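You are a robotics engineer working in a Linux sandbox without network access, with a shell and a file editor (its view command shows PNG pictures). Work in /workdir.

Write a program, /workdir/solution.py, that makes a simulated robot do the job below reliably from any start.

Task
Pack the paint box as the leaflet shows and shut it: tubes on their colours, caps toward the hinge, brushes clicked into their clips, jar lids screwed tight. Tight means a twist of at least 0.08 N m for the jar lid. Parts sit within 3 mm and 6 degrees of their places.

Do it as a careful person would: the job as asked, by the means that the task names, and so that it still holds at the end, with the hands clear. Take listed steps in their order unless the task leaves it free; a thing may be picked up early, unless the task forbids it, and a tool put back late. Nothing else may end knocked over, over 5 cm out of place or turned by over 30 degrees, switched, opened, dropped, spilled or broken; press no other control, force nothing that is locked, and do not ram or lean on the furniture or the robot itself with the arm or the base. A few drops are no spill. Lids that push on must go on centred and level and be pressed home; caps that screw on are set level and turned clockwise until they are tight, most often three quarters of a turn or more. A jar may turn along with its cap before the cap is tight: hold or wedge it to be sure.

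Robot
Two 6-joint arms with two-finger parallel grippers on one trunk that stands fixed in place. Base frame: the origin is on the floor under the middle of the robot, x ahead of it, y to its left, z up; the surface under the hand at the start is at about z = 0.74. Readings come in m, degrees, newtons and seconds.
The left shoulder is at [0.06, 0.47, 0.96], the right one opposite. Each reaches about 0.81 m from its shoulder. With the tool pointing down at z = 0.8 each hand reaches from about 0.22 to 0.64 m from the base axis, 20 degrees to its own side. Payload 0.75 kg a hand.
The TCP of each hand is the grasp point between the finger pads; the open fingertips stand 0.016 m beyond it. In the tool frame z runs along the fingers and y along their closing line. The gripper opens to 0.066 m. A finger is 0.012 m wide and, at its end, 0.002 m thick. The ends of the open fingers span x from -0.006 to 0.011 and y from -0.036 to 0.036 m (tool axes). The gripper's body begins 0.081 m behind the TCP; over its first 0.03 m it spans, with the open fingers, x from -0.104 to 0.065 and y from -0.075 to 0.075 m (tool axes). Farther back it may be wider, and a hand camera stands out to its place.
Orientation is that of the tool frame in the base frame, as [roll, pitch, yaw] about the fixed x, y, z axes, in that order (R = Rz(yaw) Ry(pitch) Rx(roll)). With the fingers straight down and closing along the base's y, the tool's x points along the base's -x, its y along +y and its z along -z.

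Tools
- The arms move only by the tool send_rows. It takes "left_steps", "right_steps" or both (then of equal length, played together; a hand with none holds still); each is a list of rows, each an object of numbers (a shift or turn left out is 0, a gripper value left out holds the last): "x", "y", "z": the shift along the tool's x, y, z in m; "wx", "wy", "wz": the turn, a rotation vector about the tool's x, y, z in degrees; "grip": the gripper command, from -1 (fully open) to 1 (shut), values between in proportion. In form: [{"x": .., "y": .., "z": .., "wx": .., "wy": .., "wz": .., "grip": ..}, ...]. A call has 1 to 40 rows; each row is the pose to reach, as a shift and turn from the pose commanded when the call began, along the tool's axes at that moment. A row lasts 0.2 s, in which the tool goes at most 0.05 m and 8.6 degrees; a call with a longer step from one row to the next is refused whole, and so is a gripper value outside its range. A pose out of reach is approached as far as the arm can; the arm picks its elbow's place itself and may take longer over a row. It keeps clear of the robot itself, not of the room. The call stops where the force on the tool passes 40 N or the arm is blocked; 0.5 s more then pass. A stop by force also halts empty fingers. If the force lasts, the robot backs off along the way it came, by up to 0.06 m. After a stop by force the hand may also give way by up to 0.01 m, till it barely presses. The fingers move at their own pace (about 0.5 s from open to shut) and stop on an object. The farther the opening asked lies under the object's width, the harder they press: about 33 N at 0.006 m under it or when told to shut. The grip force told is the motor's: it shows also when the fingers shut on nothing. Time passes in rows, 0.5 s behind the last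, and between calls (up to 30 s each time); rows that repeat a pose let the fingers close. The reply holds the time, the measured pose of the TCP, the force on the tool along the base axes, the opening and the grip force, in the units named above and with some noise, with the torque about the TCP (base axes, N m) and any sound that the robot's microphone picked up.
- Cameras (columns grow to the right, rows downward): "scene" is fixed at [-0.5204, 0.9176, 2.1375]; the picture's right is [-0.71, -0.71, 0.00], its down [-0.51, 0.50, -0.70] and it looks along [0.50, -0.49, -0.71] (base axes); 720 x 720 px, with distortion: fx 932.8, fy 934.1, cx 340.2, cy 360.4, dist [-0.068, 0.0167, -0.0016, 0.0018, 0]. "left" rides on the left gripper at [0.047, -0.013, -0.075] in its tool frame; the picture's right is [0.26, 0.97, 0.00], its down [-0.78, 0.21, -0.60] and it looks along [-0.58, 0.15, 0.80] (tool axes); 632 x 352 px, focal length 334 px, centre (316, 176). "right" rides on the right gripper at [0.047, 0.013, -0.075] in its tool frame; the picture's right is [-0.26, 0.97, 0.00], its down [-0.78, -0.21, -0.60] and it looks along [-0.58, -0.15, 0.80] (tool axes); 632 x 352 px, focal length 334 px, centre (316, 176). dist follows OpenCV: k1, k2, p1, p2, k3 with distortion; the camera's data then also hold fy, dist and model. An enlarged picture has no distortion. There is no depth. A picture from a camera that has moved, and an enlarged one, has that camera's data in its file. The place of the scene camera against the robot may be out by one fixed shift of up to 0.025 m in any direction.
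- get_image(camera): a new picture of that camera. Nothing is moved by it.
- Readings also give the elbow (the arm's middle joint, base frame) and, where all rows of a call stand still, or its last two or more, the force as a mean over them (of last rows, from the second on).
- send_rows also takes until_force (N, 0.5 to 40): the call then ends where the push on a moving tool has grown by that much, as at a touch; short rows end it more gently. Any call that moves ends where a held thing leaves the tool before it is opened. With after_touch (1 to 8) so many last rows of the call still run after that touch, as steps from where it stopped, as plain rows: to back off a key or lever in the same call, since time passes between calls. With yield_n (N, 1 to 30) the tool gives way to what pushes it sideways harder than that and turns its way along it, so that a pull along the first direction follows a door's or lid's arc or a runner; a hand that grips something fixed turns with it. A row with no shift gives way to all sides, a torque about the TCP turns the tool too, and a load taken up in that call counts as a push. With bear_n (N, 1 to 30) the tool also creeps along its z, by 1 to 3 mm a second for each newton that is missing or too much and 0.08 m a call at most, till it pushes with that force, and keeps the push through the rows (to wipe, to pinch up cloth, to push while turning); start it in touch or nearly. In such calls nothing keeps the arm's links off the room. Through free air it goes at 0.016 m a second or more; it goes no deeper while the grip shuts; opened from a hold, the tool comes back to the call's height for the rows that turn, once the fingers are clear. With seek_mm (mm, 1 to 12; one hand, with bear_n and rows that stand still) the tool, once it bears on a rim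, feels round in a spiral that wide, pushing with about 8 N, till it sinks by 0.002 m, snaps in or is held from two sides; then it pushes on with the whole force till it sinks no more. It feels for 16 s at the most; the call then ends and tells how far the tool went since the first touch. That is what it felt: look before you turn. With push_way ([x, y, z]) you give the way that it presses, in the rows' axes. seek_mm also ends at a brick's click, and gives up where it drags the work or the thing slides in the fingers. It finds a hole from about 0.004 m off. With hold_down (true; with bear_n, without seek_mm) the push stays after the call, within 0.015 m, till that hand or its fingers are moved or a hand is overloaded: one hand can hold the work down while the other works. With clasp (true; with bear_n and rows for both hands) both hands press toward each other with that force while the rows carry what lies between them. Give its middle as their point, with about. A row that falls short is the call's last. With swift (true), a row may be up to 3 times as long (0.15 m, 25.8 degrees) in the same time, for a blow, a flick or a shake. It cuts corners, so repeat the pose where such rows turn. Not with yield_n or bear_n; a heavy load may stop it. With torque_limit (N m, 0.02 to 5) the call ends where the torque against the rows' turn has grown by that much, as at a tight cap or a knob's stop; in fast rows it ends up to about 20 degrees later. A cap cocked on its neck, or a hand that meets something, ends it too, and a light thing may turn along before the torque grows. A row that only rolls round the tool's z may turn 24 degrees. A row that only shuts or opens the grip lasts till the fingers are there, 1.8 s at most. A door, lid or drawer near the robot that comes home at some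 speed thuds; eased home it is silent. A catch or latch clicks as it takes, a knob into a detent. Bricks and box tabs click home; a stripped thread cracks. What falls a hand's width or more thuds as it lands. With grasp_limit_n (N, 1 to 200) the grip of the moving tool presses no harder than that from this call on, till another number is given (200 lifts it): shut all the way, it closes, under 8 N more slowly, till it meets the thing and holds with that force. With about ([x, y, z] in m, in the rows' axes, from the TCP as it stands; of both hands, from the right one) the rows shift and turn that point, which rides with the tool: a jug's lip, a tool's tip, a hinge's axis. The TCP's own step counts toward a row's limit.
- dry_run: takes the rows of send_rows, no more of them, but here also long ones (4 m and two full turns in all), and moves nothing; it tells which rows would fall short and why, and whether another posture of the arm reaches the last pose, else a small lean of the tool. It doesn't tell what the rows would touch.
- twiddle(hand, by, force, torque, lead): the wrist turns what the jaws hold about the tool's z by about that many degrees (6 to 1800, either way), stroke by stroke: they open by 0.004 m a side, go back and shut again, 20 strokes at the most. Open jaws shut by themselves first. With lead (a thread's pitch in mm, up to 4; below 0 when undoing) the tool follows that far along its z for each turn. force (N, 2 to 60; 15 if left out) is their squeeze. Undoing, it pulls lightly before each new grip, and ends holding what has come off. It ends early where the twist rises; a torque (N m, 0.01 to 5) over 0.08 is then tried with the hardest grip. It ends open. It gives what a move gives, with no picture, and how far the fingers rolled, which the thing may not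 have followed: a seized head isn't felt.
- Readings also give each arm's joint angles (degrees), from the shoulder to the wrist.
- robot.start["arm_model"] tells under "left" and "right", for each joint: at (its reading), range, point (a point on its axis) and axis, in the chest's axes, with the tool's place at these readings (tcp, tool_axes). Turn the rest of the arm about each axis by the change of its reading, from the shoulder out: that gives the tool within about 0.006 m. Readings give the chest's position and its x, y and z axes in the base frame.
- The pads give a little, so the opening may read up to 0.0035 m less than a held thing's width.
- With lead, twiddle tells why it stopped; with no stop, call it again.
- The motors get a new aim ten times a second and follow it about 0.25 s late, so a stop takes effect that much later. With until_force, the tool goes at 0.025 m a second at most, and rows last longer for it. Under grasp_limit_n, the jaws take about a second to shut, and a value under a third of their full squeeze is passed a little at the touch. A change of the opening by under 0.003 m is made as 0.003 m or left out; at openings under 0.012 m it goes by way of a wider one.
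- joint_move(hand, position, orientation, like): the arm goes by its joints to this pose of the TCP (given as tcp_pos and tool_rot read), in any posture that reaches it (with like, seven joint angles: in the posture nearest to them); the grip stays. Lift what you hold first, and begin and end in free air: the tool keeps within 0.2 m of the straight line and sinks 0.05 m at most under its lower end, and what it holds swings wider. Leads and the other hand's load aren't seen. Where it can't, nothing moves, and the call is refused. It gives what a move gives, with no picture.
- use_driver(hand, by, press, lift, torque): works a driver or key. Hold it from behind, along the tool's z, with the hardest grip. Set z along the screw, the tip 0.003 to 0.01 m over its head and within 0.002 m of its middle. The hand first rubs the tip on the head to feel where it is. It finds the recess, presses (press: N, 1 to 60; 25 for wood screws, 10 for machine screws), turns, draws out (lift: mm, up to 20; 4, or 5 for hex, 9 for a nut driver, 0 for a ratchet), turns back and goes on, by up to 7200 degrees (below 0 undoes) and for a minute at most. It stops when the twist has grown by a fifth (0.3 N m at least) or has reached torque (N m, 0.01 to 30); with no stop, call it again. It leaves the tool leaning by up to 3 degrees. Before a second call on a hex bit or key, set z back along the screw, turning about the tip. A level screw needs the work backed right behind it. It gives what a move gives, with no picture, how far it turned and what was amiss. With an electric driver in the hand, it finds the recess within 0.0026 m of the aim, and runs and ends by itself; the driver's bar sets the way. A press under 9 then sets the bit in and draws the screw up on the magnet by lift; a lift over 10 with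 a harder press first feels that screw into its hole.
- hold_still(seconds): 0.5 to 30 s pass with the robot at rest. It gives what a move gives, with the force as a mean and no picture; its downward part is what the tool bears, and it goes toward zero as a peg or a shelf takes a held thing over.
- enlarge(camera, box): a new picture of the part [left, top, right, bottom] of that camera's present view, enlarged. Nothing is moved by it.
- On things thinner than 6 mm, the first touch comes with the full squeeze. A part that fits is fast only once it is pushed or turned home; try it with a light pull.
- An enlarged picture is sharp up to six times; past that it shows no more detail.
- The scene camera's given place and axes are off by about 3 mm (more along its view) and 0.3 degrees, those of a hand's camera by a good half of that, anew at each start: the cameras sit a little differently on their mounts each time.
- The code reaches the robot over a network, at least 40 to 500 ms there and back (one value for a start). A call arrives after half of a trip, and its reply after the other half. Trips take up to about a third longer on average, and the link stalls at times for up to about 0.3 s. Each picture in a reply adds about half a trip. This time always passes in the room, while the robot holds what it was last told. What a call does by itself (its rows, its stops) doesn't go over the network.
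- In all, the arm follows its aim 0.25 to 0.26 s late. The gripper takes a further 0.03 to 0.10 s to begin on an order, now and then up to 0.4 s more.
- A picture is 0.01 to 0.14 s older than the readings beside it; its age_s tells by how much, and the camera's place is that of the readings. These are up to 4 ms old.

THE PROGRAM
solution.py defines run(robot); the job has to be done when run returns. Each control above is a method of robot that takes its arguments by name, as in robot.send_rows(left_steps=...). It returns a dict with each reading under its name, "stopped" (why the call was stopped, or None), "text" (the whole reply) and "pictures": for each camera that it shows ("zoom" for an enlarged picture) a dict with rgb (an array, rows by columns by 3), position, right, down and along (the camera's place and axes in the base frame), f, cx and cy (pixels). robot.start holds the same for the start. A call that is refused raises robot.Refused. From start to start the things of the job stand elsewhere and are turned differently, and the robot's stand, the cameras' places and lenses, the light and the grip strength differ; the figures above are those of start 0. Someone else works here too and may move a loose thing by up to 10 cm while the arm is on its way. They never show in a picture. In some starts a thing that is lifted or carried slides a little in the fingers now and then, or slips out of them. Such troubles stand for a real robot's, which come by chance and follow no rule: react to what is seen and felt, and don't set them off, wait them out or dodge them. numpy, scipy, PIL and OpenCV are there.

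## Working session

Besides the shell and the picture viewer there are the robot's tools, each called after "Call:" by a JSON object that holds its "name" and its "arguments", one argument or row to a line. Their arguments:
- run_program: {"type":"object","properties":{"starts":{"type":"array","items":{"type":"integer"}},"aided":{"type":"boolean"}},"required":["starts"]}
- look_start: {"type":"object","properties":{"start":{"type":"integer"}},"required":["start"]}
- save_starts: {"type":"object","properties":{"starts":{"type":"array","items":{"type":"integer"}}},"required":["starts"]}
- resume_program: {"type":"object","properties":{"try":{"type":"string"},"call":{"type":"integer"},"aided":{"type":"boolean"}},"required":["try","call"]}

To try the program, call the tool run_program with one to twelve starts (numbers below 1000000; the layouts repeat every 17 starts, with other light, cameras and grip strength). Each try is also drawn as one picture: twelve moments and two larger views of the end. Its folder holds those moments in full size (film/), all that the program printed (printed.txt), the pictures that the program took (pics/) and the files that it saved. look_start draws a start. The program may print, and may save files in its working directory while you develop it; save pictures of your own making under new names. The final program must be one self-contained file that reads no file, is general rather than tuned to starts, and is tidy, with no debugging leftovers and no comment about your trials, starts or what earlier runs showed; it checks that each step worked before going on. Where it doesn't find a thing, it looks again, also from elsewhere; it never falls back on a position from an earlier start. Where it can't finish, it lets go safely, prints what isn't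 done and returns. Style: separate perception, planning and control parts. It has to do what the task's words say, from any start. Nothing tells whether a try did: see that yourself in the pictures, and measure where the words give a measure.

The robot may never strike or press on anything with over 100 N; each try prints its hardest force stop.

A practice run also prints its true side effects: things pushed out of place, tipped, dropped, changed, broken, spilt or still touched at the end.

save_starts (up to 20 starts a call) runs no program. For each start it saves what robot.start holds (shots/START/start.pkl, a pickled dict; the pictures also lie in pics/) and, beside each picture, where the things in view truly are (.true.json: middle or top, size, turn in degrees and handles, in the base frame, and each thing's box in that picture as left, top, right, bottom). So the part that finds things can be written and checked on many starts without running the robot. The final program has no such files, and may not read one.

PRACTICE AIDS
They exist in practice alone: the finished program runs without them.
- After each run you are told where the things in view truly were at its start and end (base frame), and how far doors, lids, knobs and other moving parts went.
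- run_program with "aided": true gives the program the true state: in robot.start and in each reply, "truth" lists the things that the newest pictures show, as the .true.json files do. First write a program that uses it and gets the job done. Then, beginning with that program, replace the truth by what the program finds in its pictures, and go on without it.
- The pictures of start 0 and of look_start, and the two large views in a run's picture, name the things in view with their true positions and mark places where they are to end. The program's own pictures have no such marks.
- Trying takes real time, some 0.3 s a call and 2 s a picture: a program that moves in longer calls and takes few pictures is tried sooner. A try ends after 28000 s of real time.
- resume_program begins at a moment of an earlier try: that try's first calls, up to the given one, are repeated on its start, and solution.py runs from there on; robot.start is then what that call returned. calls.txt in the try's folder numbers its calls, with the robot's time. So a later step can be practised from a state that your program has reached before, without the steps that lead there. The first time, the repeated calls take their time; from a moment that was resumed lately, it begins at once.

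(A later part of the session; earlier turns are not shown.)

View /workdir/tmp/a.png

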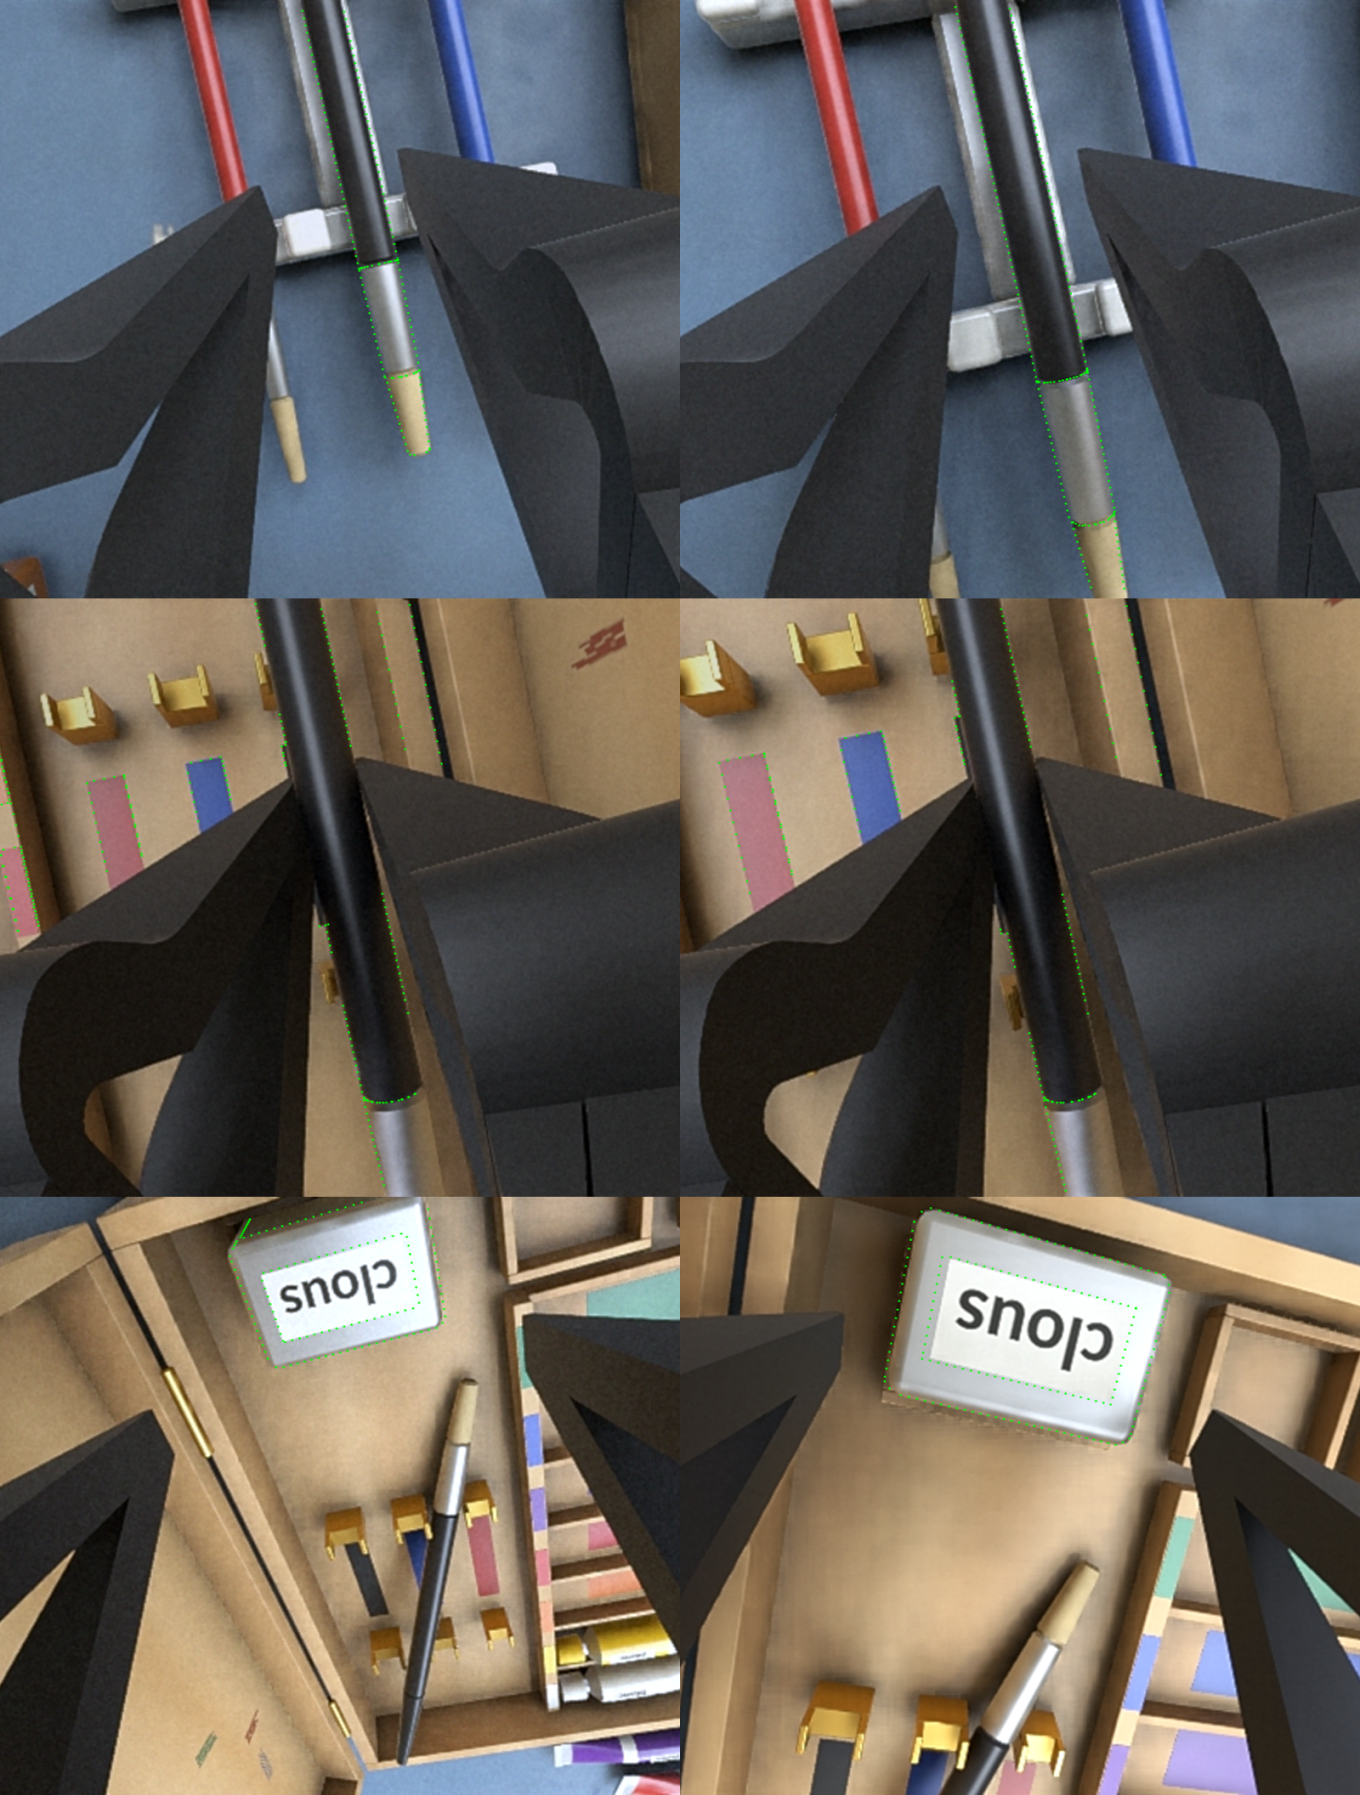

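```bash
cd /workdir && ls src dev && wc -l src/*.py
```

```text
dev:
base.py
dbg.py
e1.py
e2.py
e3.py
e4.py
e5.py
e6.py
ed.py
fingerfit.py
fitbox.py
kfit.py
lagfit.py
lay.py
lib0.py
meas.py
mk.sh
mont.py
p1.py
p2.py
p3.py
p4.py
plot.py
plotlay.py
r0.py
r1.py
replay.py
res.py
t1.py
t2.py
t3.py
t4.py
t5.py
t6.py
t7.py
t8.py
t9.py
t_search.py
util.py
x1.py
x2.py
x3.py
x4.py
x5.py
x_arm.py
x_plan.py

src:
00_geometry.py
10_shapes.py
20_vision.py
25_things.py
30_world.py
40_plan.py
45_ways.py
50_control.py
60_job.py
   160 src/00_geometry.py
   186 src/10_shapes.py
   269 src/20_vision.py
   119 src/25_things.py
   394 src/30_world.py
   118 src/40_plan.py
   337 src/45_ways.py
   205 src/50_control.py
   361 src/60_job.py
  2149 total
```

```bash
cd /workdir && cat src/60_job.py
```

```text
# ======================================================================================
# The job
# ======================================================================================

PARKED = {"left": np.array([30.0, -22, 112, 0, 90, 0]), "right": np.array([-30.0, -22, 112, 0, 90, 0])}
NUDGES = ((0, 0), (0, 0), (1.3, 0), (-1.3, 0), (0, 1.1), (0, -1.1), (2.3, 0), (-2.3, 0))


class Worker:
    """Getting about and looking round."""

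    def __init__(self, robot):
        self.link, self.world = Link(robot), World()
        self.calibration = self.world.calibration
        self.eyes = Eyes(self.link, self.world)
        self.arms = {side: Arm(self.link, side, self.calibration) for side in SIDES}

    def travel(self, arm, tool, opening=None):
        """Takes an arm by a free way to a true pose, with the other arm out of the way."""
        other = self.arms[SIDES[arm.side == "left"]]
        if other.joints[0] * OUTWARD[other.side] < -8 and abs(tool[1, 3]) < 400:
            self.park(other)
        hand = hand_balls(max(arm.opening, opening or 0))
        if arm.load is not None:
            hand, opening = with_load(hand, arm.load, arm.held), None
        way = route(arm.side, joints_at(arm.side, arm.tool), joints_at(arm.side, tool), hand, solids_of(self.world, arm.load))
        arm.follow([self.calibration.joints(arm.side, tool_at(arm.side, joints)) for joints in way], opening)

    def park(self, arm):
        if np.abs(arm.joints - PARKED[arm.side]).max() > 6:
            self.travel(arm, tool_at(arm.side, PARKED[arm.side]))

    def look_at(self, points, distance, sides=SIDES, used=None):
        """A view of the points by the hand that sees them best, from elsewhere than the views used so far."""
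        used = {side: [] for side in SIDES} if used is None else used
        solids = solids_of(self.world)
        options = [(*viewpoint(side, self.eyes.masks[side], points, distance, self.arms[side].joints, self.world, solids,
                               used[side]), side) for side in sides]
        tool, _, side = max(options, key=lambda option: option[1])
        if tool is None:
            raise Trouble("no hand can look there")
        used[side].append(joints_at(side, tool))
        self.travel(self.arms[side], tool, WIDE)
        return self.eyes.hand_view(side)

    def box_points(self):
        return apply(self.world.box.pose, grid((-140, -70, 0, 70, 140), (-100, -50, 0, 50, 100), (20,)))

    def get_ready(self):
        """Lifts the hands clear, finds the box, and calibrates each hand on its fingers and on the box."""
        for arm in self.arms.values():
            arm.set_aim()
            raised, parked = arm.joints - (0, 18, 0, 0, 0, 0), PARKED[arm.side]
            arm.follow([raised, np.r_[raised[0], parked[1:5] - (0, 8, 0, 0), raised[5]], parked], WIDE)
        self.eyes.find_box()
        for side in SIDES:
            used, sights, mounted = {side: []}, 0, self.eyes.calibrate_mount(side)
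            for distance in (380, 340, 300, 360, 260, 320, 380):
                view = self.look_at(self.box_points(), distance, [side], used)
                if not mounted:
                    mounted = self.eyes.calibrate_mount(side)
                    continue
                if self.eyes.see_box(view):
                    sights += 1
                    self.eyes.see_bare_table(view)
                if sights == 4:
                    break
            if sights < 2:
                raise Trouble(f"the {side} hand doesn't find the box")
            self.park(self.arms[side])
            self.eyes.calibrate_scene()

    def survey(self, wanted, views=8):
        """Looks over the table with the fixed camera, then with the hands at what is least seen,
        till the wanted things are found and little is unseen."""
        world, used = self.world, {side: [] for side in SIDES}
        world.unseen = world.on_table(CELLS).astype(float)
        for thing in world.known():
            world.put(thing, thing.pose, thing.doubt)
        for arm in self.arms.values():
            self.park(arm)
        for y in (290, -290):
            self.eyes.take_stock(self.eyes.scene_view((480, y), 330))
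        for _ in range(views):
            world.unseen[footprint_distance(BOX, world.box.pose, CELLS) < 0] = 0
            need = ndimage.gaussian_filter(world.unseen, 60 / CELL, mode="constant")
            if need.max() < 0.3 and all(thing.doubt < 15 for thing in wanted):
                return
            side = min(SIDES, key=lambda s: self.arms[s].joints[0] * OUTWARD[s])
            near = need * np.where(CELLS[..., 1] * OUTWARD[side] > 0, 1.6, 1)
            middle = CELLS[np.unravel_index(near.argmax(), need.shape)]
            apart = norm(CELLS - middle)
            cells = CELLS[(apart < 190) & (world.unseen >= 0.25 * world.unseen[apart < 90].max())]
            world.unseen[apart < 90] *= 0.4
            points = at_level(cells[::len(cells) // 60 + 1], TABLE)
            self.eyes.take_stock(self.look_at(points, 380, [SIDES[int(middle[1] < 0)]], used))

    def locate(self, thing):
        """Makes sure of a thing's place: by looks at where it was, then by a search all over the table."""
        used = {side: [] for side in SIDES}
        for spread, distance in ((1, 280), (2.5, 360), (0, 0), (1, 280), (1.5, 320)):
            spot = thing.last if thing.pose is None else thing.pose
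            if thing.doubt < (15 if thing.in_box is None else 8):
                return
            if spot is None or not spread:
                self.survey([thing])
                continue
            points = spot[:3, 3] + spread * grid((-50, 0, 50), (-50, 0, 50), (0,))
            view = self.look_at(points, distance, used=used)
            self.eyes.see_box(view)
            if thing.pose is None or not self.eyes.see(view, thing):
                self.world.put(thing, None)
                self.eyes.seek(view, thing)
        if thing.pose is None:
            raise Trouble(f"the {thing} is not to be found")

    def fix_box(self):
        """Takes a good look at the box after it has been moved."""
        used = {side: [] for side in SIDES}
        if not any(self.eyes.see_box(self.look_at(self.box_points(), far, used=used)) for far in (320, 360, 280)):
            raise Trouble("no hand finds the box")


class Handler(Worker):
    """Taking things, putting them down, and moving the box."""

    def first_within_reach(self, ways, skip=0):
        """The first of the ways, after so many, for which the robot's own body leaves room."""
        ways = list(itertools.islice(ways, skip + 1)) if skip else ways
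        for way in itertools.islice(reversed(ways) if skip else ways, 10):
            tool = way.thing.pose @ way.grasp.tool
            if tool[0, 3] > 295 or self.arms[way.side].can_reach(tool):
                return way
        return None

    def take(self, way):
        """Comes in on a thing by two looks, grips it and lifts it."""
        arm, thing, grasp, planned = self.arms[way.side], way.thing, way.grasp, way.thing.pose
        manner = MANNERS[thing.kind]
        self.travel(arm, backed(planned @ grasp.tool, BACK), grasp.opening)
        for back in (28, 0):
            view = self.eyes.hand_view(arm.side)
            if thing.in_box is not None:
                self.eyes.see_box(view)
            if not self.eyes.see(view, thing):
                self.world.put(thing, None)
                raise Trouble(f"the {thing} is not where it was")
            if np.any(np.greater(gap(planned, thing.pose), (15, 12))):
                raise Trouble(f"the {thing} lies otherwise than planned")
            arm.settle(backed(thing.pose @ grasp.tool, back), within=1.2)
        held = inverse(grasp.tool)
        off = apply(inverse(arm.tool) @ thing.pose, manner.point) - apply(held, manner.point)
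        arm.load, arm.held, arm.width, arm.origin = thing, shifted(held, off * (1, 0, 1)), grasp.width, thing.pose
        self.world.put_in_hand(thing, thing.pose)
        arm.grip(0, manner.force)
        if arm.holds:
            arm.move(shifted(arm.tool, Z * LIFT), step=14)
        if not arm.holds:
            raise Trouble(f"the {thing} is not in the hand")

    def look_past_load(self, arm, at_box=True):
        """Checks how the thing sits in the fingers, and gives the box's pose as this hand sees it."""
        if not arm.holds:
            raise Trouble(f"the {arm.load} has left the hand")
        self.world.put_in_hand(arm.load, arm.tool @ arm.held)
        view = self.eyes.hand_view(arm.side)
        box = view.box if at_box and self.eyes.see_box(view) else self.world.box.pose
        held = self.eyes.see_held(view, arm.load, arm.held)
        if held is not None:
            arm.held = held
        return box

    def let_go(self, arm):
        """Opens a little, draws back, and looks where the thing has come to lie."""
        thing, frame = arm.load, arm.tool @ arm.held
        arm.grip(arm.opening + MANNERS[thing.kind].parting)
        arm.load = None
        self.world.put(thing, frame, 7)
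        arm.move(backed(arm.tool, 22), step=8)
        arm.move(backed(arm.tool, BACK - 22), opening=min(WIDE, arm.width + 30))
        view = self.eyes.hand_view(arm.side)
        if thing.in_box is not None:
            self.eyes.see_box(view)
        if not self.eyes.see(view, thing):
            thing.doubt = 15

    def set_down(self, arm, goal):
        self.travel(arm, shifted(goal @ inverse(arm.held), Z * HOVER))
        self.look_past_load(arm, at_box=False)
        tool = goal @ inverse(arm.held)
        arm.move(shifted(tool, Z * 10))
        arm.move(tool, step=5, free=False)
        self.let_go(arm)

    def set_aside(self, thing, box_poses, skip=0):
        way = self.first_within_reach(ways_aside(self.world, thing, box_poses), skip)
        if way is None:
            raise Trouble(f"there is no way to move the {thing}")
        self.take(way)
        self.set_down(self.arms[way.side], way.goal)

    def bring_box(self):
        """Clears the box's way and draws it, hold by hold, to where both hands can work in it."""
        for _ in range(16):
            if is_handy(self.world):
                return
            way, path, in_way = plan_drag(self.world)
            if in_way:
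                self.locate(in_way[0])
                self.set_aside(in_way[0], path)
            else:
                self.drag(way)
                self.fix_box()
        raise Trouble("the box doesn't come to hand")

    def drag(self, way):
        arm, grasp, world = self.arms[way.side], way.grasp, self.world
        self.travel(arm, backed(world.box.pose @ grasp.tool, BACK), grasp.opening)
        for back in (28, 0):
            if self.eyes.find_box():
                return
            self.eyes.see_box(self.eyes.hand_view(arm.side))
            arm.settle(backed(world.box.pose @ grasp.tool, back), within=1.2)
        arm.grip(0, 200)
        if abs(arm.opening - grasp.width) > 5:
            raise Trouble("the hand has missed the box")
        tips = apply(grasp.tool, PAD)
        for goal in way.goal + way.goal[-1:] * 3:
            slip = inverse(world.box.pose) @ arm.tool @ inverse(grasp.tool)
            spot, twist = apply(slip, tips), yaw_of(slip)
            tool = goal @ level_pose(*spot[:2], tips[2], twist) @ pose(-tips) @ grasp.tool
            arrived = goal is way.goal[-1] and np.all(np.less(gap(world.box.pose, goal), (6, 2.5)))
            if arrived or abs(twist) > 36 or norm(spot - tips) > 18 or joint_room(joints_at(arm.side, tool)) < 0:
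                break
            arm.move(tool, step=14, free=False)
            guess = arm.tool @ inverse(tool) @ goal
            self.eyes.find_box(level_pose(*guess[:2, 3], TABLE, yaw_of(guess)))
        slip = inverse(world.box.pose) @ arm.tool @ inverse(grasp.tool)
        tool = world.box.pose @ pose((*(apply(slip, tips) - tips)[:2], 0)) @ grasp.tool
        arm.move(tool, step=10, free=False)
        arm.grip(grasp.opening)
        arm.move(backed(arm.tool, BACK), step=14)
        self.eyes.find_box()

    def recover(self):
        """After trouble: draws the hands back, and puts down what they still hold."""
        for arm in self.arms.values():
            if arm.load is not None and not arm.holds:
                self.world.put_in_hand(arm.load, arm.tool @ arm.held)
                self.world.put(arm.load, None)
                arm.load = None
            if solids_of(self.world, arm.load).clearance(arm_balls(arm.side, arm.joints, hand_balls(arm.opening))) < 25:
                if arm.load is None:
                    arm.grip(min(WIDE, arm.opening + 8))
                arm.move(backed(arm.tool, LIFT) if arm.load is None else shifted(arm.tool, Z * 35), step=10, free=False)
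            arm.set_aim()
        self.eyes.find_box()
        for arm in self.arms.values():
            if arm.load is not None:
                self.set_down(arm, self.place_for_load(arm))

    def place_for_load(self, arm):
        """Where the held thing came from, if that was outside the box and is still free; else a free spot."""
        world, thing = self.world, arm.load
        if footprint_distance(OPEN_BOX, world.box.pose, apply(arm.origin, thing.shape.corners)[:, :2]).min() > 5:
            return arm.origin
        grasp = Grasp(inverse(arm.held), arm.width, arm.width, 0)
        way = next(ways_aside(world, thing, [world.box.pose], [(arm.side, grasp)]), None)
        return free_poses(world, thing, [arm.side], [world.box.pose])[0] if way is None else way.goal


class Packer(Handler):
    """The steps of the leaflet."""

    def attempt(self, step, *arguments, tries=6):
        """Repeats a step, with a recovery after each trouble, till it tells that it has worked."""
        for count in range(tries):
            try:
                if any(arm.load for arm in self.arms.values()):
                    self.recover()
                if step(*arguments, count):
                    return True
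            except Trouble as trouble:
                print(f"Trying anew: {trouble}.")
                for _ in range(3):
                    with contextlib.suppress(Trouble):
                        self.recover()
                        break
        return False

    def pack(self, thing, count):
        """Takes a thing to its seat, by way of a better spot on the table if no grasp suits both ends."""
        self.bring_box()
        self.locate(thing)
        if not in_seat(thing):
            way = self.first_within_reach(ways_to_seat(self.world, thing), count // 2)
            if way is None:
                self.set_aside(thing, [self.world.box.pose], count // 2)
                return False
            self.take(way)
            self.insert(self.arms[way.side], way.goal)
            self.locate(thing)
        thing.packed = in_seat(thing)
        return thing.packed

    def insert(self, arm, seat):
        """Lines the held thing up over its seat by looks, lowers it in, and lets go."""
        thing, manner = arm.load, MANNERS[arm.load.kind]
        self.travel(arm, shifted(self.world.box.pose @ seat @ inverse(arm.held), Z * HOVER))
        self.world.put_in_hand(thing, arm.tool @ arm.held)
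        if self.eyes.find_box():
            raise Trouble("the box has been moved")
        for count, nudge in enumerate(NUDGES):
            for height in (manner.entry + 7, manner.entry)[count > 0:]:
                tool = self.look_past_load(arm) @ seat @ inverse(arm.held)
                tool = shifted(tool, tool[:3, :2] @ nudge * (1, 1, 0) * (1.5 if thing.kind == "brush" else 1))
                arm.settle(shifted(tool, Z * height))
            if self.lower(arm, tool):
                return self.let_go(arm)
            self.calibration.loosen_box(1, 0.3)
            arm.move(shifted(tool, Z * (manner.entry + 7)), step=8)
        raise Trouble(f"the {thing} doesn't go in")

    def lower(self, arm, tool):
        """Whether the held thing goes down into its seat. It is tried gently first, as it may meet a rim."""
        def off():
            return apply(arm.tool, PAD) - apply(tool, PAD)

        kind = arm.load.kind
        if kind == "brush":
            snapped = Listener(self.link, "snap")
            arm.move(shifted(tool, -Z), step=4, free=False)
            arm.press((4, 8, 13, 19, 26), lambda: snapped() or norm(off()[:2]) > 3.5)
            return snapped()
        probe, end = {"tube": (3, 0), "lid": (LOOSE + 1, LOOSE - 1)}.get(kind, (7.5, 0))
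        arm.move(shifted(tool, Z * probe), step=4, free=False)
        if off()[2] > probe + (1.9 if probe > 5 else 3):
            return False
        if kind == "tube":
            arm.settle(shifted(tool, Z * 2), within=1.2, tries=2)
        arm.move(shifted(tool, Z * end), step=3, free=False)
        return True


class Listener:
    def __init__(self, link, *words):
        self.link, self.words, self.heard = link, words, False
        link.heard()

    def __call__(self):
        self.heard |= self.link.heard(*self.words)
        return self.heard


def in_seat(thing):
    """Whether a thing has been seen to lie well within the bounds of its seat."""
    if thing.in_box is None or thing.doubt > 8:
        return False
    off = inverse(thing.seat) @ thing.in_box
    return norm(off[:2, 3]) < 2.3 and abs(off[2, 3]) < 4.5 and abs(wrap(yaw_of(off), thing.period)) < 4.5
```

```bash
cd /workdir && cat src/50_control.py
```

```text
# ======================================================================================
# Control
# ======================================================================================


class Link:
    """The calls to the robot and its latest readings, in millimetres."""

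    def __init__(self, robot):
        self.robot, self.start, self.readings = robot, robot.start, robot.start
        self.sounds = []

    def call(self, name, **arguments):
        try:
            reply = getattr(self.robot, name)(**arguments)
        except self.robot.Refused as refusal:
            raise Trouble(f"{name} was refused: {refusal}") from refusal
        if "left_tcp_pos" in reply:
            self.readings = reply
        self.sounds += [line for line in reply["text"].splitlines() if line.startswith("heard")]
        return reply

    def heard(self, *words):
        """Whether one of these sounds has come since the last time of asking."""
        sounds, self.sounds = " ".join(self.sounds), []
        return any(word in sounds for word in words)

    def picture(self, camera):
        return self.call("get_image", camera=camera)["pictures"][camera]

    def enlarged(self, camera, box):
        return self.call("enlarge", camera=camera, box=[int(edge) for edge in box])["pictures"]["zoom"]

    def read_tool(self, side):
        angles = Rotation.from_euler("xyz", self.readings[f"{side}_tool_rot"], degrees=True)
        return pose(1000 * np.array(self.readings[f"{side}_tcp_pos"]), angles.as_matrix())

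    def joints(self, side):
        return joints_at(side, self.read_tool(side))

    def opening(self, side):
        return 1000 * self.readings[f"{side}_grip_width"]


class Lag:
    """How far each joint comes to rest short of its aim, by gravity and friction; refined with every free move."""

    def __init__(self):
        self.sense = np.ones(6)
        self.factors = np.array([[0, 0.18, 0, 0], [-1.1, 1.05, -0.35, 0.12], [-0.15, 0.35, 0.1, 0.1],
                                 [0, 0.15, 0, 0], [0, 0.22, 0.1, 0], [0, 0.2, 0, 0]])
        self.spread = np.array([np.diag(np.square([0.3, 0.12, 0.1, 0.05]))] * 6)

    def terms(self, joints):
        upper, fore, hand = np.radians(np.cumsum(joints[[1, 2, 4]]))
        upper, fore, hand = 0.6 * math.cos(upper) + 3 * math.sin(upper), 3 * math.sin(fore), 2 * math.sin(hand)
        load = np.array([0, upper + 0.55 * fore + 0.2 * hand - 3.3, fore + 0.4 * hand - 2.3, 0, hand, 0])
        return np.c_[np.ones(6), self.sense, load, load * self.sense]

    def at(self, joints):
        return (self.terms(joints) * self.factors).sum(1)

    def learn(self, joints, lag, which):
        for k, terms in zip(np.flatnonzero(which), self.terms(joints)[which]):
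            spread = self.spread[k]
            spread[0, 0] += 0.04 ** 2
            gain = spread @ terms / (terms @ spread @ terms + 0.17 ** 2)
            self.factors[k] += gain * (lag[k] - terms @ self.factors[k])
            self.spread[k] = spread - np.outer(gain, terms @ spread)


class Arm:
    """Moves one arm to true poses. Its aim is the pose last commanded, as the robot reads poses."""
    STIFFNESS = np.array([0.75, 4.6, 3.96, 0.175, 0.65, 0.18])
    NOTICEABLE = np.array([0.04, 0.06, 0.08, 0.12, 0.1, 0.15])

    def __init__(self, link, side, calibration):
        self.link, self.side, self.calibration = link, side, calibration
        self.lag, self.aim = Lag(), link.read_tool(side)
        self.load = self.held = self.origin = None
        self.width = 0.0

    @property
    def joints(self):
        return self.link.joints(self.side)

    @property
    def tool(self):
        return self.calibration.tool(self.side, self.joints)

    @property
    def opening(self):
        return self.link.opening(self.side)

    @property
    def holds(self):
        return self.load is not None and -5.5 < self.opening - self.width < 3

    def rows_to(self, aims):
        sixes = (six_of(inverse(self.aim) @ aim) * (0.001, 0.001, 0.001, 1, 1, 1) for aim in aims)
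        return [dict(zip(("x", "y", "z", "wx", "wy", "wz"), map(float, six))) for six in sixes]

    def send(self, aims, opening=None, expect_stop=False, **options):
        """Sends aims as rows. A stop or a pose out of reach makes the robot's aim the measured pose."""
        for first in range(0, len(aims), 40):
            rows = self.rows_to(aims[first:first + 40])
            if opening is not None:
                rows = [dict(row, grip=float(np.clip(1 - 2 * opening / WIDE, -1, 1))) for row in rows]
            reply = self.link.call("send_rows", **{f"{self.side}_steps": rows}, **options)
            self.aim = aims[first + len(rows) - 1]
            if reply["stopped"] or "out of reach" in reply["text"]:
                self.aim = self.link.read_tool(self.side)
                if not (reply["stopped"] and expect_stop):
                    raise Trouble(reply["stopped"] or "a pose was out of reach")
                break
        return reply

    def set_aim(self):
        """Commands the present pose outright, in free air, so that the aim is known again."""
        aim = tool_at(self.side, self.joints + self.lag.factors[:, 0])
        self.link.call("joint_move", hand=self.side, position=list(aim[:3, 3] / 1000),
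                       orientation=list(Rotation.from_matrix(aim[:3, :3]).as_euler("xyz", degrees=True)))
        self.aim = aim

    def aims_between(self, first, last, step):
        """Aims along a straight line in the joints, close enough together for one row each."""
        count = max(1, math.ceil(np.abs((last - first) / (3.2, 3.2, 4, 7.5, 7.5, 7.5)).max()))
        while True:
            aims = [tool_at(self.side, joints) for joints in np.linspace(first, last, count + 1)]
            excess = (np.array(list(map(gap, aims, aims[1:]))) / (step, 8.2)).max()
            if excess <= 1:
                return aims[1:]
            count = max(count + 1, int(count * excess))

    def follow(self, path, opening=None, step=38, free=True, **options):
        """Goes through read joints, aiming beyond each by the lag expected there."""
        joints, aim, aims, run = self.joints, joints_at(self.side, self.aim), [], np.zeros(6)
        for target in path:
            moving = np.abs(target - joints) > self.NOTICEABLE
            sense = np.where(moving, np.sign(target - joints), self.lag.sense)
            run = np.where(sense == self.lag.sense, run, 0) + np.abs(target - joints) * moving
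            self.lag.sense = sense
            joints, last, aim = np.where(moving, target, joints), aim, np.where(moving, target + self.lag.at(target), aim)
            aims += self.aims_between(last, aim, step)
        reply = self.send(aims + aims[-1:], opening, **options)
        if free:
            lag = aim - self.joints
            if np.abs(lag - self.lag.at(self.joints))[run > 0.1].max(initial=0) < 1.6:
                self.lag.learn(self.joints, lag, run > 0.1)
        return reply

    def move(self, *tools, step=20, **options):
        """Goes in straight lines through true poses."""
        path = []
        for start, end in zip((self.tool,) + tools, tools):
            far, angle = gap(start, end)
            count = max(1, math.ceil(max(1.3 * far / step, angle / 5)))
            path += [self.calibration.joints(self.side, between(start, end, k / count)) for k in range(1, count + 1)]
        if min(map(joint_room, path[len(path) // 2:])) < -6:
            raise Trouble("a pose lies outside the arm's range")
        return self.follow(path, step=max(step, 25), **options)

    def settle(self, tool, within=0.8, tries=3):
        """Comes to rest at a true pose, in free air, by repeated small moves."""
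        for _ in range(tries):
            if norm(apply(self.tool, PAD) - apply(tool, PAD)) < within and gap(self.tool, tool)[1] < 1:
                break
            self.move(tool)

    def grip(self, opening, force=None):
        return self.send([self.aim] * 2, opening, **({} if force is None else {"grasp_limit_n": force}))

    def sag_for(self, force):
        """The joint offsets with which the fingertips push with this force (N, base axes) on what stops them."""
        joints = self.joints
        rates = np.array([apply(tool_at(self.side, joints + 0.01 * axis), PAD) for axis in np.eye(6)])
        rates = (rates - apply(tool_at(self.side, joints), PAD)) / 1000 / math.radians(0.01)
        return rates @ force / self.STIFFNESS

    def shift_aim(self, joints, rows=3, **options):
        """Moves the aim by so much in each joint, whatever the arm does."""
        first = joints_at(self.side, self.aim)
        aims = [tool_at(self.side, q) for q in np.linspace(first, first + joints, rows + 1)[1:]]
        return self.send(aims + aims[-1:], **options)

    def press(self, forces, done):
        """Presses down with each force in turn till done() holds, and eases off again."""
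        sag, applied = self.sag_for(-Z), 0.0
        for force in forces:
            if done():
                break
            if self.shift_aim(sag * (force - applied), expect_stop=True)["stopped"]:
                return
            applied = force
        if applied:
            self.shift_aim(-sag * applied)

    def can_reach(self, tool):
        """Asks the robot whether its own body leaves room for a true pose."""
        last = self.calibration.joints(self.side, tool)
        aims = [tool_at(self.side, q) for q in np.linspace(self.joints, last, 7)[1:]]
        above = [shifted(aim, Z * 50) for aim in aims[:-1]]
        reply = self.link.call("dry_run", **{f"{self.side}_steps": self.rows_to(above + aims[-1:])})
        return "robot's body" not in reply["text"]
```

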